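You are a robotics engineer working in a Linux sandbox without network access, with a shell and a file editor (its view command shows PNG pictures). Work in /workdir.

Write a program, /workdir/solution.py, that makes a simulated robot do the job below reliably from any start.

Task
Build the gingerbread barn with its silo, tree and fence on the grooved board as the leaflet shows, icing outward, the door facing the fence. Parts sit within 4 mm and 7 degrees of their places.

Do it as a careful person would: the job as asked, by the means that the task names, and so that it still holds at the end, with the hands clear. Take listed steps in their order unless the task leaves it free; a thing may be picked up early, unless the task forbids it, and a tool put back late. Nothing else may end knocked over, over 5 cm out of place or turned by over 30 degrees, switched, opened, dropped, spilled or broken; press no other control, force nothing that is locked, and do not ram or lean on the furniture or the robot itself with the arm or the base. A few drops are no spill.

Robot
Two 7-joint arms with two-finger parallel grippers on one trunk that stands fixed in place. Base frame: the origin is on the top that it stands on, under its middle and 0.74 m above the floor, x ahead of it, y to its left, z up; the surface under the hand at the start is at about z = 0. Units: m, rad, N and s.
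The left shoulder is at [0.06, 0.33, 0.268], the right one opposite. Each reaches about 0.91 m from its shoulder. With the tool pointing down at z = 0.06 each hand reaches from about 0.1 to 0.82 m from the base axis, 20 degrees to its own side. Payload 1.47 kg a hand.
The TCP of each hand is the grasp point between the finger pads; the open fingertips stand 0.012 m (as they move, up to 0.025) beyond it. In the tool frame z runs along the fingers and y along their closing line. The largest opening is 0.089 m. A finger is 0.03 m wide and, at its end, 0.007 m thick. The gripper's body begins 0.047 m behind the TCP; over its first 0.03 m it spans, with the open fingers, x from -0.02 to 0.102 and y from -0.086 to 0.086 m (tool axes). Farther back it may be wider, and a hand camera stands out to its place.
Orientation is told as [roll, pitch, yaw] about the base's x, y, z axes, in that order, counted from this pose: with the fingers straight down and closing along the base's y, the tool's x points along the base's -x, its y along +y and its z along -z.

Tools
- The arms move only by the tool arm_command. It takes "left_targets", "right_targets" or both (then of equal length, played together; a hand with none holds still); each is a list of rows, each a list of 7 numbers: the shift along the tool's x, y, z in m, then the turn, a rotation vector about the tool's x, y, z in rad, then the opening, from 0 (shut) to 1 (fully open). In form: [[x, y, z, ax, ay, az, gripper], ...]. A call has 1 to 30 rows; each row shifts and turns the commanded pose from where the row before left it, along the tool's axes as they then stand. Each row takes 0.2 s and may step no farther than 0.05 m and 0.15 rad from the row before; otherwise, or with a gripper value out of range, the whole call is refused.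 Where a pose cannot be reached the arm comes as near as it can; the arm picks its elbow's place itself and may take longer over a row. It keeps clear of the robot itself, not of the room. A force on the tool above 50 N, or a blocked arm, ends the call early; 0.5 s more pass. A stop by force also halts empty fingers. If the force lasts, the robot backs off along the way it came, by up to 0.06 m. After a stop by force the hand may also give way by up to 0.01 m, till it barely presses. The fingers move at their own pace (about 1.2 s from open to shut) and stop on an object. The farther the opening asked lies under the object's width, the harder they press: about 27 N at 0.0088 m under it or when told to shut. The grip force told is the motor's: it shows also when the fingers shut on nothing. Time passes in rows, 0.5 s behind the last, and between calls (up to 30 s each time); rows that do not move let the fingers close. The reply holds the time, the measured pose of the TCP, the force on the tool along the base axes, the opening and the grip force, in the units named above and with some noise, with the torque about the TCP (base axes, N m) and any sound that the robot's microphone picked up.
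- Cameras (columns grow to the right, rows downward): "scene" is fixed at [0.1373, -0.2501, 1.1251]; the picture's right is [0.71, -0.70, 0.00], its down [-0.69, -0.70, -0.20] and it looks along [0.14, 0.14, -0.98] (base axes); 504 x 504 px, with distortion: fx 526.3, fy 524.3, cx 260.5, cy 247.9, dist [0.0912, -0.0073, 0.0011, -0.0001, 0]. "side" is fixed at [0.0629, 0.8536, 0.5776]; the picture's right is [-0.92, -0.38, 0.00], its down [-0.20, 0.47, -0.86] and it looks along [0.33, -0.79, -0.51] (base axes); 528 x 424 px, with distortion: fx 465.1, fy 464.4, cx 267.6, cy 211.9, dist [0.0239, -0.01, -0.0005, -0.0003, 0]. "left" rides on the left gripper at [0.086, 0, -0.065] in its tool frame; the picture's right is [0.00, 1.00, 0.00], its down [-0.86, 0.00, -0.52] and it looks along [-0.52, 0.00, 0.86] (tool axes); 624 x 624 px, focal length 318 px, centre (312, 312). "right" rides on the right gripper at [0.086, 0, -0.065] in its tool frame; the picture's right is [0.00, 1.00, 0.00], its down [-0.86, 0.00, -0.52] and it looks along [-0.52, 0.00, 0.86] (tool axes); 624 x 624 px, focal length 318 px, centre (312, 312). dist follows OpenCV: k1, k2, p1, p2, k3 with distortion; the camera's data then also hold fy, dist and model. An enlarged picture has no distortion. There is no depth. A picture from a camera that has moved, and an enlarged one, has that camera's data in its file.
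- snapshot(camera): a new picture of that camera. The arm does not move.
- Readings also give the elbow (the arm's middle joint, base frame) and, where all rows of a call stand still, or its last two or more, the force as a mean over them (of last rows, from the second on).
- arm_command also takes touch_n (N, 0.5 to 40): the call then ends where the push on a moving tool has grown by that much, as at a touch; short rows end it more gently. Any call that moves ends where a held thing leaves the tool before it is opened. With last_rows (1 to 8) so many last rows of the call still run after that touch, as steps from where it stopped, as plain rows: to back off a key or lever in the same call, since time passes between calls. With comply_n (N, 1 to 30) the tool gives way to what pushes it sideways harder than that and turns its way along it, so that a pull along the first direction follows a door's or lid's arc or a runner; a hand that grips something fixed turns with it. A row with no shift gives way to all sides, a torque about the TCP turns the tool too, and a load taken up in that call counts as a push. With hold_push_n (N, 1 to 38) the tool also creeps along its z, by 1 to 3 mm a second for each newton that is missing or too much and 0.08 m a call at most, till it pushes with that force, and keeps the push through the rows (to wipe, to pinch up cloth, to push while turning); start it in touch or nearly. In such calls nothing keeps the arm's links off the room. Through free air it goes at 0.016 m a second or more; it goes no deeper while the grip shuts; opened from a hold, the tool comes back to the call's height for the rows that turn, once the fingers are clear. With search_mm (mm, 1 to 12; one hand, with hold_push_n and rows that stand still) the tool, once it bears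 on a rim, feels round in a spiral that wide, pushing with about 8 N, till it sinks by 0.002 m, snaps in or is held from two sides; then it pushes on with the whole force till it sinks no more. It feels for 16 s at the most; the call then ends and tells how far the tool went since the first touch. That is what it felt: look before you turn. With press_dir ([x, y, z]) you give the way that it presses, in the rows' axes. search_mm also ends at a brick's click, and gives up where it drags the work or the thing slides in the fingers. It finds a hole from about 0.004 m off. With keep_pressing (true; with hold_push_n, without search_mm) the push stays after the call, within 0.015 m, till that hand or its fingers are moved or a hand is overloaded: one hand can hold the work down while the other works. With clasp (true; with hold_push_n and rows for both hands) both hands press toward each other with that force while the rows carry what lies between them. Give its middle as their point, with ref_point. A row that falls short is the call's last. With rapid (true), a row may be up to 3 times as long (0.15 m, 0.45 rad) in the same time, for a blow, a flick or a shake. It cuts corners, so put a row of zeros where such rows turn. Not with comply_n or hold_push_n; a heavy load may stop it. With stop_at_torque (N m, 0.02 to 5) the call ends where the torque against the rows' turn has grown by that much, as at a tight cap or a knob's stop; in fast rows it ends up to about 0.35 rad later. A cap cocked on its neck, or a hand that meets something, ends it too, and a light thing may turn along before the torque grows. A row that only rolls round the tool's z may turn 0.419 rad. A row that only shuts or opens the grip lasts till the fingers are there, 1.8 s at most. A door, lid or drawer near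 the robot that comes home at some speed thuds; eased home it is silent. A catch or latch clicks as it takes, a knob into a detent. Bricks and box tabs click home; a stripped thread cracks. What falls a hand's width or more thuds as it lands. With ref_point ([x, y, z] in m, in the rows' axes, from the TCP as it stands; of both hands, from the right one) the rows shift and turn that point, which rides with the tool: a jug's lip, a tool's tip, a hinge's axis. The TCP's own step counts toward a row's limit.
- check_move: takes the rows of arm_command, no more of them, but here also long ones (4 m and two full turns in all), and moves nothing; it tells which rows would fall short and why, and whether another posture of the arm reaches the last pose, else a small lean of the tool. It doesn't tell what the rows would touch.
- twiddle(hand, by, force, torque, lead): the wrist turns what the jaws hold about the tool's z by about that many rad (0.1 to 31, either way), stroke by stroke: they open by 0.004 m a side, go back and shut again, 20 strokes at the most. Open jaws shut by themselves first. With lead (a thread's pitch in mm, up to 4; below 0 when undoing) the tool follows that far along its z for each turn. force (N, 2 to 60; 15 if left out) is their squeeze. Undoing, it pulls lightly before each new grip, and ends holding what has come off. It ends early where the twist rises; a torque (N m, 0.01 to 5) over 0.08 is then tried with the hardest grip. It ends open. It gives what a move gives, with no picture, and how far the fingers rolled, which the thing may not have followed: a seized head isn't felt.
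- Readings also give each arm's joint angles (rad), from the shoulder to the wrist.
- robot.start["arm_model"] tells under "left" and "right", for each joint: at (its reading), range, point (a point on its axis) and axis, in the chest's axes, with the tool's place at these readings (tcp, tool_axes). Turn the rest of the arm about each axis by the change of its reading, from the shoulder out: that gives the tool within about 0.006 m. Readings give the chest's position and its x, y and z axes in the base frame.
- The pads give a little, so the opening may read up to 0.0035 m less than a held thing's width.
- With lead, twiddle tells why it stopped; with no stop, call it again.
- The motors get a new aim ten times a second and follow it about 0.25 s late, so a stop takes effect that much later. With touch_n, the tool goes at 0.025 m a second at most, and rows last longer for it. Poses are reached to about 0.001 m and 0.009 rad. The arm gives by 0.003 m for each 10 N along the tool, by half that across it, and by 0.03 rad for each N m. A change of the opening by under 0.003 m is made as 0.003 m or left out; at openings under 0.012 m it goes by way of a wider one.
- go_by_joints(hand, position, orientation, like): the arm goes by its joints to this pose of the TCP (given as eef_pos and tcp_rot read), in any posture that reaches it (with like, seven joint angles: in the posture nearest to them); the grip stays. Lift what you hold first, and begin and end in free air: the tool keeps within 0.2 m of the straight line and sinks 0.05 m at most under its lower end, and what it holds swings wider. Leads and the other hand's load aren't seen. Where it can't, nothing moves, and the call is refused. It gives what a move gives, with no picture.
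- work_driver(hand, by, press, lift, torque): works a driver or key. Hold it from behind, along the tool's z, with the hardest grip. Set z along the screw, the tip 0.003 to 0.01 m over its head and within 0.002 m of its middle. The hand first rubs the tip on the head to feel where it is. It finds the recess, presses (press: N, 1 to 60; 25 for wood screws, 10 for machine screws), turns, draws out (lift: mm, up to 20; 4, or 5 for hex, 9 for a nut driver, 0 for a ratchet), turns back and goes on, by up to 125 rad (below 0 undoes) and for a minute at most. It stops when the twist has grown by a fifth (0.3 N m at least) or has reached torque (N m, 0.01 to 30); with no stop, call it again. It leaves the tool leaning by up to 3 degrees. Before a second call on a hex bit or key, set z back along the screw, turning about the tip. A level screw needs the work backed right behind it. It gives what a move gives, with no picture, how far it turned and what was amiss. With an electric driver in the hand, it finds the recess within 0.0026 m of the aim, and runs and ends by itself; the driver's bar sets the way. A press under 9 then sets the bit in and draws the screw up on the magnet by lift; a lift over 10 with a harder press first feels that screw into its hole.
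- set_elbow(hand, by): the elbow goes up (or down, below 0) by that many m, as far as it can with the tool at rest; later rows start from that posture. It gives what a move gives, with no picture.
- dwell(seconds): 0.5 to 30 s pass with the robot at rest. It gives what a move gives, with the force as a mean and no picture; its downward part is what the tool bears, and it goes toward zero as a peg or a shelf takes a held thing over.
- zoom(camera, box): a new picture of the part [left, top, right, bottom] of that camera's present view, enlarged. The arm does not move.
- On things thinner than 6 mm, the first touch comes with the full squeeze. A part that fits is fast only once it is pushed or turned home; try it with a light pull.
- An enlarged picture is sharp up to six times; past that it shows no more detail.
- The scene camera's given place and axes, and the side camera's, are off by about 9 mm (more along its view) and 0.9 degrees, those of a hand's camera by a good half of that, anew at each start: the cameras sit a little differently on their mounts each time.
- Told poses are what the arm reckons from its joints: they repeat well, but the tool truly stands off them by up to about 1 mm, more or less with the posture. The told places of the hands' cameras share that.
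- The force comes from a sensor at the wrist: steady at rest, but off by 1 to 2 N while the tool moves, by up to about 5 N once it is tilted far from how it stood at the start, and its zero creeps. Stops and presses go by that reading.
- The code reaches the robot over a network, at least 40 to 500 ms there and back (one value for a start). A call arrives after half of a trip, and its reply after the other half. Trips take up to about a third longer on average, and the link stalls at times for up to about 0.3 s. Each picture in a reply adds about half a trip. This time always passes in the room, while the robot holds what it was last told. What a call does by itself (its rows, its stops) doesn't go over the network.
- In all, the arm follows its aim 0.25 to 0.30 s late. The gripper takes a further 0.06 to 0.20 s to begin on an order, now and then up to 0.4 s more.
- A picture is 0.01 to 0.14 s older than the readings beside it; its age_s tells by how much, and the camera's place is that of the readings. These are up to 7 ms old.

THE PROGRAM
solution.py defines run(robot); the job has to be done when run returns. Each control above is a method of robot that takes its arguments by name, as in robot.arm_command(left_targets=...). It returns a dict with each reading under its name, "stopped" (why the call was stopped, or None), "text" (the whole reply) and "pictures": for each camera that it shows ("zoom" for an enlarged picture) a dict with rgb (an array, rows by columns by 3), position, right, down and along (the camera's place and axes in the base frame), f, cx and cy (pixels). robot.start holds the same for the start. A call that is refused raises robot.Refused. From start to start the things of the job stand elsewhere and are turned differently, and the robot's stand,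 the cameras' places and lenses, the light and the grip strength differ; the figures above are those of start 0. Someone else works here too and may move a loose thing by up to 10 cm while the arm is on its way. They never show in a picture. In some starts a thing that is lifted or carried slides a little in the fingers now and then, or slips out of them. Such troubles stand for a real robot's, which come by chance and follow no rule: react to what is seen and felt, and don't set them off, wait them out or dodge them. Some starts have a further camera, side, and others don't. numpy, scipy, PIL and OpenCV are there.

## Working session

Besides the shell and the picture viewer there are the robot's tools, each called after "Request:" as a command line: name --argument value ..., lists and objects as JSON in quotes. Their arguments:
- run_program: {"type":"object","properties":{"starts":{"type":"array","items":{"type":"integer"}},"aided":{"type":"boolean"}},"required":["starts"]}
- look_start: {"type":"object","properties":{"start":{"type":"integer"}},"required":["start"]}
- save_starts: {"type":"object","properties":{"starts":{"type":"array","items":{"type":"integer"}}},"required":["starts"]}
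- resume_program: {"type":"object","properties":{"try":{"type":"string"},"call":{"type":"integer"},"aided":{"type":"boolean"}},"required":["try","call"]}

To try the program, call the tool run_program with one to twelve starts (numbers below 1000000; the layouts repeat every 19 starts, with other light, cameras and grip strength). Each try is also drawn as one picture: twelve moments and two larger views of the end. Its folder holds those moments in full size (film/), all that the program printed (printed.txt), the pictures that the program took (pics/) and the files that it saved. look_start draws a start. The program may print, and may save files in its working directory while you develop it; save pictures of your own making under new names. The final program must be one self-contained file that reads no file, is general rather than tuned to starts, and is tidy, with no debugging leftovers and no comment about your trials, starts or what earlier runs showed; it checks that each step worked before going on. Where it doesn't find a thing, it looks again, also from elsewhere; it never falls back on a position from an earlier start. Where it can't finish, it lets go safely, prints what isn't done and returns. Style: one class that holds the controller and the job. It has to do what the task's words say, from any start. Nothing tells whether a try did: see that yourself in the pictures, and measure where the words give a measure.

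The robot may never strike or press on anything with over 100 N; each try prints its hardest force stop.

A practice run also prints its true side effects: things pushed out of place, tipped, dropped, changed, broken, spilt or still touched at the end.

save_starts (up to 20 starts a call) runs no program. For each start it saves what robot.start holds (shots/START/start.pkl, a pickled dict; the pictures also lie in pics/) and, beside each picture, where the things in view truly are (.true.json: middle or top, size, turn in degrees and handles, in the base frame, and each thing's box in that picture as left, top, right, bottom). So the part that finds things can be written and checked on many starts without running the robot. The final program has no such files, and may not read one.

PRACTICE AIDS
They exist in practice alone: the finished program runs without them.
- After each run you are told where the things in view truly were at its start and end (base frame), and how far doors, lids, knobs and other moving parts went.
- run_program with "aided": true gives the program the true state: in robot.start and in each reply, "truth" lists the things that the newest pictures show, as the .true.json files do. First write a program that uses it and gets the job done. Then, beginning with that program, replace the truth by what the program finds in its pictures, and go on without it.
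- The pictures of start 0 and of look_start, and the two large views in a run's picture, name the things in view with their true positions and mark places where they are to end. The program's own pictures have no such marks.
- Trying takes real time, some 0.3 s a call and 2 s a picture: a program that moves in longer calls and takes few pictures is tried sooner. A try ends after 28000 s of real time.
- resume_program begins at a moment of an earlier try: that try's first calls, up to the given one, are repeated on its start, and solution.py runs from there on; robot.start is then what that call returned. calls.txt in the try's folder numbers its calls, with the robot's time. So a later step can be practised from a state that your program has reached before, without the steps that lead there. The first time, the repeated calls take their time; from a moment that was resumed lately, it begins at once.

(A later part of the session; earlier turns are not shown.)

```bash
cd /workdir && sed -n 1,420p dev/main.py
```

```text
"""Builds the gingerbread barn with its silo, tree and fence on the grooved board."""
from itertools import product
from types import SimpleNamespace

import cv2
import numpy as np
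from numpy.linalg import inv, norm
from scipy.ndimage import maximum_filter1d
from scipy.spatial.transform import Rotation

MM = 0.001
DEG = np.pi / 180
UP = np.array([0.0, 0.0, 1.0])
HANDS = ("left", "right")
TOOL_DOWN = np.diag([-1.0, 1.0, -1.0, 1.0])
FULL_OPENING = 0.0889
CLEAR_HEIGHT, FLYING_HEIGHT = 0.145, 0.43
SIDES = {"left": 1, "right": -1}
MAP_ORIGIN, MAP_SIZE, MAP_CELL = np.array([-0.2, -0.9]), (100, 180), 0.01
LOOKOUTS = ((-55, 0.30, 55), (-45, 0.44, 215), (-10, 0.42, 180), (40, 0.38, 200), (45, 0.28, 315), (84, 0.36, 180))
WOOD = np.array([0.175, 0.32])

# The kit, in mm. Places are in the board's frame: x to the right, y to the back.
FLOOR = 8
BARN = (-38, 24)
GABLE_OFFSET, WALL_OFFSET = 47.25, 41.75
SILO_PLACE, TREE_PLACE, FENCE_PLACE = (74.1, 46), (76.3, -40.2), (-38, -72.3)
PEAK, PITCH = 98, 40 * DEG
RACK_FLOOR, RACK_SLOTS = 6, (-52, 0, 52)
ORDER = ("window gable", "door gable", "wall", "roof", "stick", "silo", "dome", "fence", "tree")
PLATES = ("gable", "wall", "tree")


def unit(vectors):
    return vectors / np.maximum(norm(vectors, axis=-1, keepdims=True), 1e-12)


def ramp(value, zero, one):
    return np.clip((value - zero) / (one - zero), 0, 1)


def wrap(angle):
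    return (angle + np.pi) % (2 * np.pi) - np.pi


def frame(place=(0, 0, 0), turn=(0, 0, 0)):
    """A 4 x 4 pose from a place and a rotation vector."""
    pose = np.eye(4)
    pose[:3, :3] = cv2.Rodrigues(np.array(turn, float))[0]
    pose[:3, 3] = place
    return pose


def spot(x=0, y=0, z=0, yaw=0, pitch=0):
    """A pose from a place in mm, a turn about z and then one about the new y."""
    return frame(np.array([x, y, z]) * MM, yaw * UP) @ frame(turn=(0, pitch, 0))


def turn_of(pose):
    return Rotation.from_matrix(pose[:3, :3]).as_rotvec()


def apply(pose, points):
    return np.asarray(points) @ pose[:3, :3].T + pose[:3, 3]


def heading(pose):
    return np.arctan2(-pose[0, 1], pose[1, 1])


def circle(radius, z, middle=(0, 0), corners=24):
    angles = np.arange(corners) * 2 * np.pi / corners
    return np.c_[middle[0] + radius * np.cos(angles), middle[1] + radius * np.sin(angles), np.full(corners, z)]


def block(x0, x1, y0, y1, z0, z1):
    return [[(x0, y0, z), (x1, y0, z), (x1, y1, z), (x0, y1, z)] for z in (z0, z1)]


def biscuit(outline):
    return [[(x, y, z) for x, z in outline] for y in (-3.5, 3.5)]


def turned(profile):
    return [(circle(*low), circle(*high)) for low, high in zip(profile, profile[1:])]


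def kerb(middle, inner, outer):
    (x, y), (a, b), (c, d) = middle, inner, outer
    return [block(x + x0, x + x1, y + y0, y + y1, FLOOR, 20)
            for x0, x1, y0, y1 in ((-c, c, b, d), (-c, c, -d, -b), (-c, -a, -b, b), (a, c, -b, b))]


def make_shape(solids, paints, bevel=0.0, spacing=2.0):
    """A union of convex solids, each given by its two end faces in mm, with points along its edges."""
    paints = [paints] * len(solids) if isinstance(paints, str) else paints
    planes, samples, corners, facets = [], [], [], []
    for ends, paint in zip(solids, paints):
        low, high = np.array(ends, float) * MM
        count = len(low)
        cap = np.cross(low[1] - low[0], low[2] - low[1])
        normals = unit(np.vstack([np.cross(np.roll(low, -1, 0) - low, high - low), cap, cap]))
        anchors = np.vstack([low, low[0], high[0]])
        normals *= np.sign(((anchors - (low + high).mean(0) / 2) * normals).sum(1))[:, None]
        planes.append(np.c_[normals, -(normals * anchors).sum(1)])
        corners += [low, high]
        for i in range(count):
            j = (i + 1) % count
            facets += [((low[i], low[j], high[j]), normals[i]), ((low[i], high[j], high[i]), normals[i]),
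                       ((low[0], low[i], low[j]), normals[count]), ((high[0], high[i], high[j]), normals[count + 1])]
            for a, b, face, side in ((low[i], low[j], count, i), (high[i], high[j], count + 1, i),
                                     (low[j], high[j], i, j)):
                steps = max(1, int(norm(b - a) / (spacing * MM)))
                samples += [(a + (k + 0.5) / steps * (b - a), unit(b - a), normals[face], normals[side], paint)
                            for k in range(steps)]
    shape = SimpleNamespace(planes=np.vstack(planes), starts=np.cumsum([0] + [len(p) for p in planes[:-1]]),
                            corners=np.vstack(corners), bevel=bevel * MM, paint=paints[0])
    points, along, first, second, paint = (np.array(column) for column in zip(*samples))
    exposed = np.minimum(gap(shape, points + 5e-4 * first - 2e-4 * second),
                         gap(shape, points + 5e-4 * second - 2e-4 * first)) > -1e-5
    keep = exposed | ((first * second).sum(1) > 0.7)
    shape.points, shape.along, shape.paints = points[keep], along[keep], paint[keep]
    shape.first, shape.second = first[keep], second[keep]
    shape.skin = np.vstack([shape.points, shape.corners])
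    shape.middle = (shape.corners.min(0) + shape.corners.max(0)) / 2
    shape.radius = norm(shape.corners - shape.middle, axis=1).max()
    shape.solids = [np.vstack(ends) * MM for ends in solids]
    patches, normals = scatter(*map(np.array, zip(*facets)), 400)
    bare = gap(shape, patches + 0.001 * normals) > 0
    shape.patches, shape.normals = patches[bare], normals[bare]
    return shape


def scatter(triangles, normals, count):
    """Points spread evenly over triangles, with their normals."""
    areas = np.cumsum(norm(np.cross(*np.diff(triangles, axis=1).transpose(1, 0, 2)), axis=1))
    index = np.arange(count) + 0.5
    chosen = np.searchsorted(areas, index / count * areas[-1])
    a, b = np.sqrt(index * 0.7548777 % 1), index * 0.5698403 % 1
    return np.einsum("ij,ijk->ik", np.c_[1 - a, a * (1 - b), a * b], triangles[chosen]), normals[chosen]


def gap(shape, points):
    """How far each point lies outside the shape; below zero inside."""
    depths = points @ shape.planes[:, :3].T + shape.planes[:, 3]
    return np.maximum.reduceat(depths, shape.starts, axis=1).min(1)


def blocked(shape, points, eye, slack=3e-4):
    """Whether the shape cuts the line from each point to the eye."""
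    near = points @ shape.planes[:, :3].T + shape.planes[:, 3] + slack
    fall = near - (shape.planes[:, :3] @ eye + shape.planes[:, 3] + slack)
    fall[np.abs(fall) < 1e-12] = 1e-12
    cut = near / fall
    enter = np.maximum.reduceat(np.where(fall > 0, cut, 0), shape.starts, axis=1)
    leave = np.minimum.reduceat(np.where(fall < 0, cut, 1), shape.starts, axis=1)
    return (np.maximum(enter, 0) < np.minimum(leave, 1)).any(1)


def fingertip(opening):
    """How far the fingertips stand beyond the TCP at an opening, both in mm."""
    return 24.7 - (opening / 2 - 9) ** 2 / 99


def hand_shape(opening):
    """The gripper with its camera and wrist in the tool frame, at an opening in mm."""
    half, tip = opening / 2, fingertip(opening)
    knuckle = [(half, tip - 39), (half + 13, tip - 39), (54 + 0.38 * opening, -38 - 0.35 * opening), (40, -95)]
    solids = [[block(-23, 23, -51, 51, -47, 0)[0], block(-38, 38, -51, 51, -160, 0)[0]],
              block(-57, -30, -15, 15, -125, -80), [circle(55, z, corners=8) for z in (-160, -280)]]
    for s in (-1, 1):
        solids += [block(-15.5, 15.5, s * half, s * (half + 7), tip - 40, tip),
                   block(-9, 9, s * (half + 7), s * (half + 13), tip - 40, tip - 8),
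                   [[(x, s * y, z) for y, z in knuckle] for x in (-14, 14)]]
    return solids


def kit_shapes():
    """Every kind of thing in the kit. Plates stand on z = 0 with their iced face toward -y."""
    down, out = np.array([np.cos(PITCH), -np.sin(PITCH)]), np.array([np.sin(PITCH), np.cos(PITCH)])
    eave, shoulder = np.array([0, PEAK]) + 71 * down, (45, PEAK - 45 * np.tan(PITCH))
    gable = [biscuit([(-45, 0), (45, 0), shoulder, (0, PEAK), (-45, shoulder[1])])]
    for piece in ([(45, 38.3), (56.2, 42.3), eave, shoulder],
                  [(56.2, 42.3), eave + 7 * out + 5.5 * down, eave + 7 * out, eave]):
        gable += [biscuit([(s * x, z) for x, z in piece]) for s in (-1, 1)]
    tree = [block(-10, 10, -3.5, 3.5, 0, 17.5), biscuit([(-14.2, 55.6), (14.2, 55.6), (0, 77)])]
    tree += [biscuit([(-a, low), (a, low), (b, high), (-b, high)])
             for a, low, b, high in ((27.4, 17.5, 11.5, 37.5), (21.4, 37.5, 6.8, 55.6))]
    board = [block(-115, 115, -92, 92, 0, FLOOR - 0.6),
             block(BARN[0] - 37.5, BARN[0] + 37.5, BARN[1] - 43, BARN[1] + 43, FLOOR, 20)]
    board += kerb(BARN, (46, 51.5), (49.4, 55)) + kerb(TREE_PLACE, (10.75, 4.25), (14.3, 7.7))
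    board += kerb(FENCE_PLACE, (35, 4.25), (38.3, 7.7))
    rims = [(circle(19.5, z, SILO_PLACE), circle(24.3, z, SILO_PLACE)) for z in (FLOOR, 20)]
    board += [[(inner[i - 1], outer[i - 1], outer[i], inner[i]) for inner, outer in rims] for i in range(24)]
    rack = [block(-49.7, 49.7, -68, 68, 0, RACK_FLOOR)]
    rack += [block(-50, 50, y + s * 4.5, y + s * 10.8, RACK_FLOOR, 18) for y in RACK_SLOTS for s in (-1, 1)]
    rest = [block(-18, 18, -40, 40, 0, 5)]
    rest += [block(s * 6.2, s * 18, t * 30, t * 40, 5, 19.2) for s in (-1, 1) for t in (-1, 1)]
    dome = turned([(19.8, 6.8), (20.1, 14), (18.6, 20), (15.5, 25), (10.8, 28.5), (3, 30.2)])
    return {
        "board": make_shape(board, "white"),
        "rack": make_shape(rack, "blue", 0.8),
        "rest": make_shape(rest, "blue", 0.8),
        "gable": make_shape(gable, "biscuit", 0.8),
        "wall": make_shape([block(-42.75, 42.75, -3.5, 3.5, 0, 56.1)], "biscuit", 0.8),
        "fence": make_shape([block(-34, 34, -3.5, 3.5, 0, 38.1)], "biscuit", 0.8),
        "tree": make_shape(tree, "biscuit", 0.8),
        "roof": make_shape([block(-34.6, 34.6, -59.1, 59.1, 0, 6.7)] + turned([(10, 6.7), (9.6, 19), (6.8, 23.5)]),
                           ["biscuit", "red", "red"], 0.5),
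        "stick": make_shape([[circle(6.05, y)[:, [0, 2, 1]] for y in (-55.4, 55.4)]], "white"),
        "silo": make_shape(turned([(19.1, 0), (19.1, 86.3)]), "biscuit"),
        "dome": make_shape(dome + turned([(9, 0), (9, 6.8)]), "red"),
    }


class Trouble(Exception):
    """A step that did not go as meant."""


class BarnBuilder:
    """Drives both arms, keeps a model of the kit up to date from the cameras, and does the job."""

    def __init__(self, robot):
        self.robot = robot
        self.readings = dict(robot.start)
        chest = np.array(robot.start["chest position"])
        self.shoulder = {h: (chest + robot.start["arm_model"][h]["point"][0])[:2] for h in HANDS}
        self.grip = {h: 1.0 for h in HANDS}
        self.load = {h: None for h in HANDS}
        self.nominal_mount = frame((0.086, 0, -0.065), (0, -31.15 * DEG, 0)) @ frame(turn=90 * DEG * UP)
        self.mount = {h: self.nominal_mount for h in HANDS}
        self.table = {h: 0.0 for h in HANDS}
        self.cast = {camera: self.colour_cast(picture) for camera, picture in robot.start["pictures"].items()}
        self.shapes = kit_shapes()
        self.hand_shapes = {}
        self.things = []
        self.board = None
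        self.heights = np.zeros(MAP_SIZE)

    # ------------------------------------------------------------------ motion

    def tool(self, hand):
        pose = frame(self.readings[hand + "_eef_pos"])
        pose[:3, :3] = Rotation.from_euler("xyz", self.readings[hand + "_tcp_rot"]).as_matrix()
        return pose @ TOOL_DOWN

    def opening(self, hand):
        return self.readings[hand + "_opening"] / MM

    def hand_model(self, opening):
        """The hand's shape for sight lines, and points on it and on its camera for clearances."""
        key = int(round(opening))
        if key not in self.hand_shapes:
            shape = make_shape(hand_shape(key), "black", spacing=6)
            camera = make_shape([block(75, 108, -14, 14, -102, -66)], "black", spacing=6)
            shape.skin = np.vstack([shape.skin, camera.skin])
            self.hand_shapes[key] = shape
        return self.hand_shapes[key]

    def rows(self, hand, poses, step=0.04, swing=0.14, start=None):
        """Rows that take the tool from where it stands through the poses."""
        rows, last = [], self.tool(hand) if start is None else start
        for pose in poses:
            shift, turn = pose[:3, 3] - last[:3, 3], turn_of(inv(last) @ pose)
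            count = max(1, int(np.ceil(max(norm(shift) / step, norm(turn) / swing))))
            for k in range(count):
                axes = (last @ frame(turn=turn * k / count))[:3, :3]
                rows.append([*map(float, axes.T @ shift / count), *map(float, turn / count), self.grip[hand]])
            last = pose
        return rows

    def send(self, hand, rows, **options):
        """Plays rows; tells why they were stopped, or None."""
        for first in range(0, len(rows), 30):
            reply = self.robot.arm_command(**{hand + "_targets": rows[first:first + 30]}, **options)
            self.readings.update(reply)
            if reply["stopped"]:
                return reply["stopped"]
        return None

    def still(self, hand, count):
        return [[0.0] * 6 + [self.grip[hand]]] * count

    def move(self, hand, poses, step=0.04, **options):
        """Moves through the poses and comes to rest; raises Trouble unless the last one is reached."""
        for way in (poses, poses[-1:]):
            stopped = self.send(hand, self.rows(hand, way, step) + self.still(hand, 2), **options)
            miss = inv(poses[-1]) @ self.tool(hand)
            if not stopped and norm(miss[:3, 3]) < 0.003 and norm(turn_of(miss)) < 0.03:
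                return
            if stopped or norm(miss[:3, 3]) > 0.03:
                break
        raise Trouble(f"the {hand} hand did not arrive ({stopped or 'out of reach'})")

    def set_opening(self, hand, opening):
        self.grip[hand] = float(np.clip(opening * MM / FULL_OPENING, 0, 1))
        self.send(hand, self.still(hand, 1))
        self.send(hand, self.still(hand, 2))

    def azimuth(self, hand, pose):
        x, y = pose[:2, 3] - self.shoulder[hand]
        return np.arctan2(y, x)

    def wrist(self, hand):
        """The tool's heading against the arm's, counted from the wrist's one end stop to the other."""
        rough = np.pi + self.readings[hand + "_joint angles"][6] * SIDES[hand]
        tool = self.tool(hand)
        return rough + wrap(heading(tool) - self.azimuth(hand, tool) - rough)

    def post(self, hand, azimuth, radius, height, wrist):
        """A pose with the fingers down, by the arm's azimuth and reach and the wrist's angle."""
        return frame((*self.shoulder[hand], height), azimuth * UP) @ frame((radius, 0, 0), wrist * UP) @ TOOL_DOWN

    def post_over(self, hand, pose):
        """Azimuth, radius, height and wrist angle of the high post from which a pose is best come to."""
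        wrist_pose = pose @ spot(z=-247)
        azimuth = self.azimuth(hand, wrist_pose)
        radius = np.clip(norm(wrist_pose[:2, 3] - self.shoulder[hand]), 0.3, 0.45)
        return azimuth, radius, FLYING_HEIGHT, np.clip((heading(pose) - azimuth) % (2 * np.pi), 0.2, 2 * np.pi - 0.2)

    def headroom(self, points):
        """How far the lowest of the points stays above whatever stands about besides the kit."""
        cells = np.clip(np.round((points[:, :2] - MAP_ORIGIN) / MAP_CELL), 0, np.array(MAP_SIZE) - 1).astype(int)
        heights = self.heights[cells[:, 0], cells[:, 1]]
        return np.where(heights > 0, points[:, 2] - heights, 1).min()

    def raised(self, pose, skin):
        """The pose lifted clear of the kit: upward, or back along the tool where it leans away from a near base."""
        rise = max(0, CLEAR_HEIGHT - apply(pose, skin)[:, 2].min())
        outward = min((pose[:2, 3] - base for base in self.shoulder.values()), key=norm)
        leans_away = norm(outward) < 0.24 and pose[:2, 2] @ unit(outward) < -0.15
        return frame(rise * (pose[:3, 2] / pose[2, 2] if leans_away else UP)) @ pose

    def route(self, hand, start, goal, wrist, cargo=None):
        """Poses up, across and down, round the arm's own base and the way that the wrist can turn."""
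        skin = self.hand_model(40).skin if cargo is None else np.vstack([self.hand_model(40).skin, cargo])
        ends = [self.raised(pose, skin) for pose in (start, goal)]
        wanted = (heading(goal) - self.azimuth(hand, ends[1])) % (2 * np.pi)
        choices = [w for w in wanted + 2 * np.pi * np.array([-1, 0, 1]) if -0.2 < w < 2 * np.pi + 0.2]
        final = min(choices, key=lambda w: abs(w - wrist))
        first = wrist + wrap(self.azimuth(hand, start) - self.azimuth(hand, ends[0]))
        yaws = (first + self.azimuth(hand, ends[0]), final + self.azimuth(hand, ends[1]))
        tilts = [frame(turn=-yaw * UP) @ frame(turn=turn_of(pose)) for yaw, pose in zip(yaws, ends)]
        radii = [norm(pose[:2, 3] - self.shoulder[hand]) for pose in ends]
        heights = [pose[2, 3] for pose in ends]
        poses = [ends[0]]
        for t in np.linspace(0, 1, 9)[1:]:
            outward = (1 - t) * ends[0][:2, 3] + t * ends[1][:2, 3] - self.shoulder[hand]
            least = min(0.28, radii[0] + 0.8 * t, radii[1] + 0.8 * (1 - t))
            climb = min(1, 2 * t) if heights[1] > heights[0] else max(0, 2 * t - 1)
            place = np.append(self.shoulder[hand] + unit(outward) * max(norm(outward), least),
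                              (1 - climb) * heights[0] + climb * heights[1])
            share = np.clip(t * 1.6 - 0.3, 0, 1) if min(radii) < 0.25 else t
            lean = tilts[0] @ frame(turn=share * turn_of(inv(tilts[0]) @ tilts[1]))
            poses.append(frame(place, (yaws[0] + share * (yaws[1] - yaws[0])) * UP) @ lean)
        rises = np.array([max(0, 0.025 - self.headroom(apply(pose, skin))) for pose in poses])
        rises = maximum_filter1d(rises, 3)
        return [frame(rise * UP) @ pose for rise, pose in zip(rises, poses)] + [goal], final

    def can_reach(self, hand, poses):
        try:
            reply = self.robot.check_move(**{hand + "_targets": self.rows(hand, poses, 4, 4)})
        except self.robot.Refused:
            return False
        return "fall short" not in reply["text"]

    def cargo(self, hand):
        load = self.load[hand]
        return None if load is None else apply(load.held, load.shape.corners)

    def climb(self, hand):
        """Takes the hand up to where nothing stands in its way."""
        tool = self.tool(hand)
        if tool[2, 3] > FLYING_HEIGHT - 0.02:
            return
        wrist = np.clip(self.wrist(hand), 0.2, 2 * np.pi - 0.2)
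        goal = self.post(hand, *self.post_over(hand, tool)[:3], wrist)
        way = self.route(hand, tool, goal, self.wrist(hand), self.cargo(hand))[0]
        if not self.can_reach(hand, way):
            way = [way[0], way[0] @ spot(z=-60)]
        self.move(hand, way)

    def fly(self, hand, azimuth, radius, height, wrist):
        """Goes by the joints to a high post and comes there with the elbow upright; tells whether it could."""
        self.climb(hand)
        start = self.azimuth(hand, self.tool(hand))
        for stop in np.linspace(start, azimuth, 2 + int(abs(azimuth - start) / 1.2))[1:]:
            pose = self.post(hand, stop, radius, height, wrist)
            like = [-SIDES[hand] * stop, -0.3, 0, 1.8, 0, 1.3, SIDES[hand] * (wrist - np.pi)]
            try:
                reply = self.robot.go_by_joints(hand=hand, position=pose[:3, 3].tolist(), like=[*map(float, like)],
                                                orientation=[0.0, 0.0, float(heading(pose))])
            except self.robot.Refused as refusal:
                self.note("refused", refusal)
                return False
            self.readings.update(reply)
            if reply["stopped"]:
                raise Trouble(f"the {hand} hand did not arrive ({reply['stopped']})")
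        return True

    def way_to(self, hand, goal):
        """A way to the goal that the arm can follow, or None; for a far goal the hand first flies over it."""
        near = abs(self.azimuth(hand, goal) - self.azimuth(hand, self.tool(hand))) < 0.5
        for flying in (False, True) if near or self.load[hand] else (True,):
            if not flying or self.fly(hand, *self.post_over(hand, goal)):
                way = self.route(hand, self.tool(hand), goal, self.wrist(hand), self.cargo(hand))[0]
                if self.can_reach(hand, way):
                    return way
        return None

    def travel(self, hand, goal):
        way = self.way_to(hand, goal)
        if way is None:
            raise Trouble(f"the {hand} hand finds no way")
        self.move(hand, way)

    def park(self, hand):
        """Swings the arm out to its own side, high above everything."""
        post = SIDES[hand] * 84 * DEG, 0.42, 0.48, np.pi
        if norm(self.tool(hand) - self.post(hand, *post)) > 0.1 and not self.fly(hand, *post):
```

```bash
cd /workdir && sed -n 420,760p dev/main.py
```

```text
        if norm(self.tool(hand) - self.post(hand, *post)) > 0.1 and not self.fly(hand, *post):
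            raise Trouble(f"the {hand} arm cannot get out of the way")

    def make_room(self, hand):
        self.park(HANDS[1 - HANDS.index(hand)])

    # ------------------------------------------------------------------ seeing

    @staticmethod
    def chroma(rgb):
        """How much redder than green, and how much greener than blue, each pixel is."""
        return -np.diff(np.log(rgb.astype(np.float32) + 8), axis=2)

    def colour_cast(self, picture):
        """The camera's tint, judged by the wood of the table."""
        tints = self.chroma(cv2.blur(picture["rgb"], (5, 5))).reshape(-1, 2) - WOOD
        return np.median(np.vstack([tints[(np.abs(tints) < (0.1, 0.15)).all(1)], np.zeros((999, 2))]), axis=0)

    def make_view(self, camera, picture, pose):
        """A picture with its camera and with maps of how much each pixel looks like each material."""
        rgb = cv2.GaussianBlur(picture["rgb"].astype(np.float32), (0, 0), 0.8)
        warm, yellow = np.moveaxis(self.chroma(rgb) - self.cast[camera].astype(np.float32), 2, 0)
        maps = {"biscuit": ramp(warm - 0.1 * yellow, 0.2, 0.33) * ramp(warm - 0.5 * yellow, 0.6, 0.4),
                "red": ramp(warm - 0.5 * yellow, 0.4, 0.7),
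                "blue": ramp(warm + yellow, -0.1, -0.3),
                "white": rgb.min(2) / 255}
        return SimpleNamespace(pose=pose, f=picture["f"], centre=np.array([picture["cx"], picture["cy"]]) - 0.5,
                               rgb=rgb, warm=warm, yellow=yellow, maps=maps, size=np.array(rgb.shape[1::-1]), hand=None)

    def project(self, view, points):
        local = (points - view.pose[:3, 3]) @ view.pose[:3, :3]
        return local[..., :2] / np.maximum(local[..., 2:], 1e-3) * view.f + view.centre

    def look(self, hand, points=None, margin=0.012):
        """A picture from a hand's camera, enlarged on the points if there are any."""
        tool = self.tool(hand)
        whole = self.robot.start["pictures"][hand]
        width = whole["rgb"].shape[0]
        side = width
        if points is not None:
            lens = SimpleNamespace(pose=tool @ self.mount[hand], f=whole["f"],
                                   centre=np.array([whole["cx"], whole["cy"]]))
            cloud = np.vstack([points + sign * margin * axis for axis in np.eye(3) for sign in (-1, 1)])
            pixels = np.clip(self.project(lens, cloud), 0, width)
            side = int(np.clip(np.ptp(pixels, axis=0).max(), width / 6, width))
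        if side > 0.9 * width:
            picture = self.robot.snapshot(camera=hand)["pictures"][hand]
        else:
            left, top = np.clip((pixels.min(0) + pixels.max(0) - side) / 2, 0, width - side).astype(int).tolist()
            picture = self.robot.zoom(camera=hand, box=[left, top, left + side, top + side])["pictures"]["zoom"]
        axes = np.c_[picture["right"], picture["down"], picture["along"]] @ self.nominal_mount[:3, :3].T
        tool[:3, :3] = Rotation.from_matrix(axes).as_matrix()
        view = self.make_view(hand, picture, tool @ self.mount[hand])
        view.hand, view.tool, view.fingers = hand, tool, self.hand_model(self.opening(hand))
        return view

    def outline(self, view, thing, pose):
        """The thing's edge points that should show: their paints, places, outward and running directions."""
        shape, eye = thing.shape, apply(inv(pose), view.pose[:3, 3])
        rays = unit(eye - shape.points)
        facing, other = (rays * shape.first).sum(1), (rays * shape.second).sum(1)
        creased = thing.kind == "board"
        chosen = np.flatnonzero((shape.first[:, 2] > 0.9) & (facing > 0) if creased else facing * other < 0)
        points, rays, first, second = shape.points[chosen], rays[chosen], shape.first[chosen], shape.second[chosen]
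        across = unit(np.cross(shape.along[chosen], rays))
        across *= np.sign((across * (second + first * (facing[chosen] * other[chosen] < 0)[:, None])).sum(1))[:, None]
        if creased:
            shown = ~blocked(shape, points + 2e-4 * first, eye, 1e-5)
        else:
            shown = ~blocked(shape, points + 8e-4 * across - 0.2 * rays, eye)
            rounding = ((first + second) * across).sum(1) / (1 + (first * second).sum(1)) - 1
            points = points - shape.bevel * rounding[:, None] * across
        points, across, rays = apply(pose, points), across @ pose[:3, :3].T, rays @ pose[:3, :3].T
        pixels = self.project(view, points)
        shown &= ((pixels > 3) & (pixels < view.size - 4)).all(1)
        screens = [(t.shape, t.pose) for t in self.things if t is not thing and t.pose is not None]
        for screen, place in screens + ([(view.fingers, view.tool)] if view.hand else []):
            sight = apply(place, screen.middle) - points
            near = shown & (norm(np.cross(sight, rays), axis=1) < screen.radius + 0.003)
            if near.any():
                behind = 0.3 * (screen.paint == shape.paint)
                for side in (-1e-3, 1e-3):
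                    probe = points[near] + side * across[near] - behind * rays[near]
                    shown[near] &= ~blocked(screen, apply(inv(place), probe), apply(inv(place), view.pose[:3, 3]))
        chosen = chosen[shown]
        return shape.paints[chosen], points[shown], across[shown], shape.along[chosen] @ pose[:3, :3].T

    def measure(self, view, thing, pose, reach):
        """For each outline point: place, outward direction, offset of the edge seen there, and trust in it."""
        paints, points, across, along = self.outline(view, thing, pose)
        if len(points) == 0:
            return points, across, np.zeros(0), np.zeros(0)
        pixels = self.project(view, points)
        tangent = unit(self.project(view, points + 1e-4 * along) - pixels)
        normal = tangent[:, ::-1] * (-1, 1)
        scale = ((self.project(view, points + 1e-4 * across) - pixels) * normal).sum(1) / 1e-4
        normal, scale = normal * np.sign(scale)[:, None], np.maximum(np.abs(scale), 1)
        half = int(np.clip(reach * np.median(scale), 3, 90)) + 4
        steps = np.arange(-half, half + 1)
        line = pixels[:, None] + steps[None, :, None] * normal[:, None]
        grids = [(line + k * tangent[:, None]).astype(np.float32) for k in (-1.5, 0, 1.5)]

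        def profile(image):
            return sum(cv2.remap(image, g, None, cv2.INTER_LINEAR, borderMode=cv2.BORDER_REPLICATE) for g in grids) / 3

        colours = profile(view.rgb)
        slope = norm(colours[:, 4:-2] - colours[:, 2:-4], axis=2)
        likeness = sum(profile(view.maps[p]) * (paints == p)[:, None] for p in set(paints))
        drop = np.clip(likeness[:, :-6] - likeness[:, 6:], 0, 1)
        crest = np.zeros(slope.shape, bool)
        crest[:, 1:-1] = (slope[:, 1:-1] >= slope[:, :-2]) & (slope[:, 1:-1] > slope[:, 2:])
        merit = crest * np.sqrt(slope * drop) * np.exp(-0.5 * (steps[3:-3] / np.maximum(reach * scale, 2)[:, None]) ** 2)
        row, best = np.arange(len(points)), np.clip(merit.argmax(1), 1, slope.shape[1] - 2)
        before, top, after = slope[row, best - 1], slope[row, best], slope[row, best + 1]
        fine = np.clip(0.5 * (before - after) / np.minimum(before - 2 * top + after, -1e-6), -1, 1)
        trust = crest[row, best] * ramp(drop[row, best], 0.05, 0.3) * ramp(top, 4, 20)
        return points, across, (steps[3:-3][best] + fine) / scale, trust

    @staticmethod
    def levers(points, across, pose):
        """How far each edge point goes outward as a frame shifts along and turns about its own axes."""
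        return np.c_[across @ pose[:3, :3], np.cross(points - pose[:3, 3], across) @ pose[:3, :3]]

    @staticmethod
    def solve(levers, offsets, trust, reach, spread, so_far):
        """The robust least-squares step, held toward the first guess as tightly as the spread says."""
        step, hold = np.zeros(len(spread)), np.asarray(spread, float) ** -2
        for _ in range(8):
            weights = trust / (1 + ((offsets - levers @ step) / (0.4 * reach)) ** 2) ** 2 / 5e-4 ** 2
            step = np.linalg.solve(levers.T @ (levers * weights[:, None]) + np.diag(hold),
                                   levers.T @ (weights * offsets) - hold * so_far)
        return step

    def fit(self, views, thing, pose, spread, reach=0.006, pivot=None):
        """Fits the thing's outline to the pictures; gives its pose and the share of the outline that agrees.

        The spread tells how far the pivot may shift and turn, and how much the thing may be squashed along its y.
        """
        pivot = pose if pivot is None else pivot
        inside, total = inv(pivot) @ pose, np.zeros(7)
        for span in np.geomspace(max(reach, 0.002), 0.001, 7):
            now = pivot @ frame(total[:3], total[3:6])
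            squashed = now @ np.diag([1, 1 + np.clip(total[6], -0.3, 0.3), 1, 1]) @ inside
            found = [self.measure(view, thing, squashed, span) for view in views]
            points, across, offsets, trust = (np.concatenate(column) for column in zip(*found))
            levers = np.c_[self.levers(points, across, now), (across @ now[:3, 1]) * apply(inv(now), points)[:, 1]]
            step = self.solve(levers, offsets, trust, span, spread, total)
            total += step
        slack = max(6e-4, 0.8 * norm(pose[:3, 3] - views[0].pose[:3, 3]) / views[0].f)
        agree = (trust > 0.3) & (np.abs(offsets - levers @ step) < slack)
        return pivot @ frame(total[:3], total[3:6]) @ inside, agree.sum() / max(len(agree), 25)

    def visit(self, hand, thing, stands, distance):
        """Takes a picture of the thing from the first stand that is free; a stand is heading, bearing and slant."""
        middle = apply(thing.pose, thing.shape.middle)
        for yaw, bearing, slant in stands:
            eye = middle + distance * apply(spot(yaw=bearing, pitch=slant), UP)
            pose = spot(yaw=yaw, pitch=-max(0, slant - 30 * DEG)) @ TOOL_DOWN
            pose[:3, 3] = eye - pose[:3, :3] @ self.mount[hand][:3, 3]
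            free = self.strain(hand, pose) < 50 and self.headroom(apply(pose, self.hand_model(40).skin)) > 0.02
            way = self.way_to(hand, pose) if free else None
            if way:
                self.move(hand, way)
                return self.look(hand, self.corners(thing), 0.025)
        return None

    def calibrate(self, hand):
        """Finds how the camera sits on the hand, from pictures of the board from all round."""
        self.make_room(hand)
        base, views = self.azimuth(hand, self.board.pose), []
        plan = [(40, 50, 0.32), (100, -40, 0.40), (160, 60, 0.33), (205, -70, 0.39), (260, 40, 0.38), (320, -60, 0.33)]
        for wrist, aside, distance in plan if self.wrist(hand) < np.pi else plan[::-1]:
            stands = [(base + wrist * DEG, base + (wrist + 180 + turn) * DEG, slant * DEG)
                      for slant in (28, 15) for turn in (aside, -aside, 0)]
            views.append(self.visit(hand, self.board, stands, distance))
        views = [view for view in views if view]
        if len(views) < 3:
            raise Trouble(f"the {hand} camera cannot get round the board")
        self.adjust_mount(hand, views)

    def adjust_mount(self, hand, views):
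        """Fits the camera's mount and the board's pose to all the pictures together."""
        board = self.board
        first_pose, first_mount, total = frame(-board.pose[2, 3] * UP) @ board.pose, self.mount[hand], np.zeros(12)
        spread = [0.02, 0.02, 0.0003, 1e-4, 1e-4, 0.1] + [0.006] * 3 + [0.012] * 3
        for span in np.geomspace(0.016, 0.001, 14):
            pose, levers, offsets, trusts = first_pose @ frame(total[:3], total[3:6]), [], [], []
            for view in views:
                view.pose = view.tool @ first_mount @ frame(total[6:9], total[9:])
                points, across, offset, trust = self.measure(view, board, pose, span)
                levers.append(np.c_[self.levers(points, across, pose), -self.levers(points, across, view.pose)])
                offsets.append(offset)
                trusts.append(trust)
            offsets, trusts = np.concatenate(offsets), np.concatenate(trusts)
            total += self.solve(np.vstack(levers), offsets, 0.2 * trusts, span, spread, total)
        agreement = np.mean((trusts > 0.3) & (np.abs(offsets) < 6e-4))
        self.note("calibrated", hand, len(views), agreement, total)
        if agreement < 0.5:
            raise Trouble(f"the {hand} camera's pictures of the board do not agree")
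        self.mount[hand], self.table[hand] = first_mount @ frame(total[6:9], total[9:]), total[2]
        self.shift(board, first_pose @ frame(total[:3], total[3:6]))

    def note(self, *words):
        pass

    # ------------------------------------------------------------------ finding

    def silhouettes(self, view, placed):
        """A mask of the pixels that the shapes cover; placed lists shapes with their poses."""
        mask = np.zeros(view.warm.shape, np.uint8)
        for shape, pose in placed:
            for solid in shape.solids:
                points = apply(pose, solid)
                if ((points - view.pose[:3, 3]) @ view.pose[:3, 2]).min() > 0.005:
                    cv2.fillConvexPoly(mask, cv2.convexHull(self.project(view, points).round().astype(np.int32)), 1)
        return mask

    def pixel_values(self, view, image, points):
        """The image's value where each point shows; zero outside the picture."""
        pixels = np.clip(np.round(self.project(view, points)), -1, view.size).astype(int)
        return np.pad(image, (0, 1))[pixels[..., 1], pixels[..., 0]]

    def evidence(self, view, thing):
        """From -1 to 1 for each pixel: whether it shows the thing's material, where nothing else explains that."""
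        paint, width = thing.shape.paint, 1 + 2 * int(np.ceil(0.003 * view.f / view.pose[2, 3]))
        regions = {"biscuit": np.maximum(ramp(view.warm - 0.6 * view.yellow, 0.03, 0.07), view.maps["biscuit"]),
                   "white": ramp(view.maps["white"], 0.25, 0.4) * ramp(np.hypot(view.warm, view.yellow), 0.25, 0.15),
                   "red": view.maps["red"], "blue": view.maps["blue"]}
        likeness = cv2.morphologyEx(regions[paint].astype(np.float32), cv2.MORPH_CLOSE, np.ones((width, width)))
        excuse = regions[{"rack": "biscuit", "rest": "white"}[thing.kind]] if paint == "blue" else 0
        others = [(t.shape, t.pose) for t in self.things
                  if t is not thing and t.pose is not None and t.shape.paint in (paint, "red")]
        known = self.silhouettes(view, others + ([(view.fingers, view.tool)] if view.hand else []))
        return np.where(cv2.dilate(known, np.ones((width, width))), 0, likeness - (1 - likeness) * (1 - excuse))

    def gather(self, views, maps, shape, poses):
        """How much evidence the shape's silhouette covers at each pose, and how much it would if all agreed."""
        axes = poses[:, :3, :3].transpose(0, 2, 1)
        points, normals = shape.patches @ axes + poses[:, None, :3, 3], shape.normals @ axes
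        gathered, possible = 0, 1e-6
        for view, evidence in zip(views, maps):
            facing = np.maximum(normals @ unit(view.pose[:3, 3] - points.mean(1))[..., None], 0)[..., 0]
            values = self.pixel_values(view, evidence, points)
            possible += (facing * np.abs(values)).mean(1)
            gathered += np.maximum((facing * values).mean(1), -0.2 * facing.mean(1))
        return gathered, possible

    def hunt(self, views, thing, places, attitudes, sway):
        """The likeliest poses of a thing with its middle near one of the places, the best first."""
        shape, maps = thing.shape, [self.evidence(view, thing) for view in views]
        hits = sum(np.maximum(self.pixel_values(view, image, places), -0.3) for view, image in zip(views, maps))
        places = places[hits >= min(0.4 * hits.max(), hits.max())]
        places = places[::1 + len(places) * len(attitudes) // 3000]
        poses = np.array([frame(place) @ attitude @ frame(-shape.middle) for place in places for attitude in attitudes])
        poses = list(poses[np.argsort(-self.gather(views, maps, shape, poses)[0])])
        seeds = []
        while poses and len(seeds) < 8:
            seeds.append(poses[0])
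            poses = [pose for pose in poses if norm(pose[:3] - seeds[-1][:3], axis=0) @ (1, 1, 1, 25) > 1]
        seeds, random = np.array(seeds), np.random.default_rng(0)
        for scale in np.geomspace(1, 0.08, 16):
            steps = random.normal(size=(len(seeds), 24, 6)) * sway * scale
            steps[:, 0] = 0
            tries = np.array([[frame(middle + step[:3], step[3:]) @ frame(-middle) @ seed for step in row]
                              for seed, middle, row in zip(seeds, seeds[:, :3] @ np.append(shape.middle, 1), steps)])
            scores = self.gather(views, maps, shape, tries.reshape(-1, 4, 4))[0].reshape(len(seeds), -1)
            seeds = tries[np.arange(len(seeds)), scores.argmax(1)]
        gathered, possible = self.gather(views, maps, shape, seeds)
        return [(seeds[i], gathered[i], gathered[i] / possible[i]) for i in np.argsort(-gathered)]

    # ------------------------------------------------------------------ the kit

    def add(self, name, kind, pose, base=None):
        thing = SimpleNamespace(name=name, kind=kind, shape=self.shapes[kind], pose=pose, base=base,
                                held=None, grasp=None, seat=None, stays=[])
        self.things.append(thing)
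        return thing

    def shift(self, thing, pose):
        """Gives a thing a new pose; what stands on it goes along."""
        for other in self.things:
            if other.base is thing and other.pose is not None:
                other.pose = pose @ inv(thing.pose) @ other.pose
        thing.pose = pose

    def corners(self, thing):
        return apply(thing.pose, thing.shape.corners)

    def refine(self, views, thing, reach=0.006):
        """Fits a thing near where it is thought to be; keeps the pose if the outline agrees."""
        start, lean, give = thing.pose, 0.002, 1e-4
        if thing.base is None:
            start = spot(*thing.pose[:2, 3] / MM, self.table[views[0].hand] / MM, heading(thing.pose))
        elif thing.kind in PLATES:
            lean, give = 0.02, 0.1
        pose, support = self.fit(views, thing, start, [0.01, 0.01, 0.0003, lean, 0.002, 0.1, give], reach)
        self.note("refine", thing.name, support, (pose[:3, 3] - thing.pose[:3, 3]), turn_of(pose @ inv(thing.pose)))
        found = support > (0.4 if thing.kind in ("board", "rack", "rest") else 0.6)
        if found:
            self.shift(thing, pose if thing.base else spot(*pose[:3, 3] / MM, heading(pose)))
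        return found

    def grasps(self, kind):
        """Ways to hold a kind of part: the tool in the part's frame, width, opening to come in with, and cost."""
        all_round = range(0, 360, 30)
        heights, width, squeeze, spare, yaws, leans = {
            "gable": ((50, 62), 7, 3, 15, (0, 180), (20, 35, 50)),
            "wall": ((24, 32), 7, 3, 15, (0, 180), (20, 35)),
            "tree": ((32, 42), 7, 3, 15, (0, 180), (20, 35)),
            "fence": ((16,), 68, 4.6, 14, (90, 270), (12, 25)),
            "roof": ((8.7,), 20, 3.8, 16, all_round, (15, 28)),
            "stick": ((-4,), 12, 4, 14, (90, 270), (15,)),
            "silo": ((48,), 38, 4.2, 16, all_round, (15, 30, 45)),
            "dome": ((7.8,), 40, 5, 16, all_round, (15, 28)),
        }[kind]
        return [SimpleNamespace(width=width, squeeze=squeeze, opening=width + spare, cost=abs(lean) / 20 + shallow,
                                pose=spot(z=tips + 0.1 * abs(lean), yaw=yaw * DEG, pitch=lean * DEG)
                                @ spot(-9.5 * np.sign(lean), z=fingertip(width)) @ TOOL_DOWN)
                for shallow, tips in enumerate(heights) for yaw in yaws for lean in (0, *leans, *np.negative(leans))]

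    def seats(self, part):
        """Where the part may go, in the board's frame: pose, way out, and depth of the guided stretch."""
        def seat(pose, depth, turns=(0,), out=UP, lead=0 * UP):
            return [SimpleNamespace(base=self.board, pose=pose @ spot(yaw=turn * DEG), depth=depth * MM, out=out,
                                    lead=lead) for turn in turns]

        def built(kind):
            return [inv(self.board.pose) @ t.pose for t in self.things if t.kind == kind and t.seat and t is not part]

        x, y = BARN
        if part.kind == "gable":
            side = 1 if part.name == "window gable" else -1
            return seat(spot(x, y + side * (GABLE_OFFSET + 0.1), FLOOR, (1 + side) * 90 * DEG), 12)
        if part.kind == "fence":
            return seat(spot(*FENCE_PLACE, FLOOR), 12, (0, 180))
        if part.kind == "tree":
            return seat(spot(*TREE_PLACE, FLOOR), 12, (0, 180))
        if part.kind == "silo":
            return seat(spot(*SILO_PLACE, FLOOR), 12, range(0, 360, 30))
        if part.kind == "dome":
            top = apply(built("silo")[0], (0, 0, 0.086)) / MM
```

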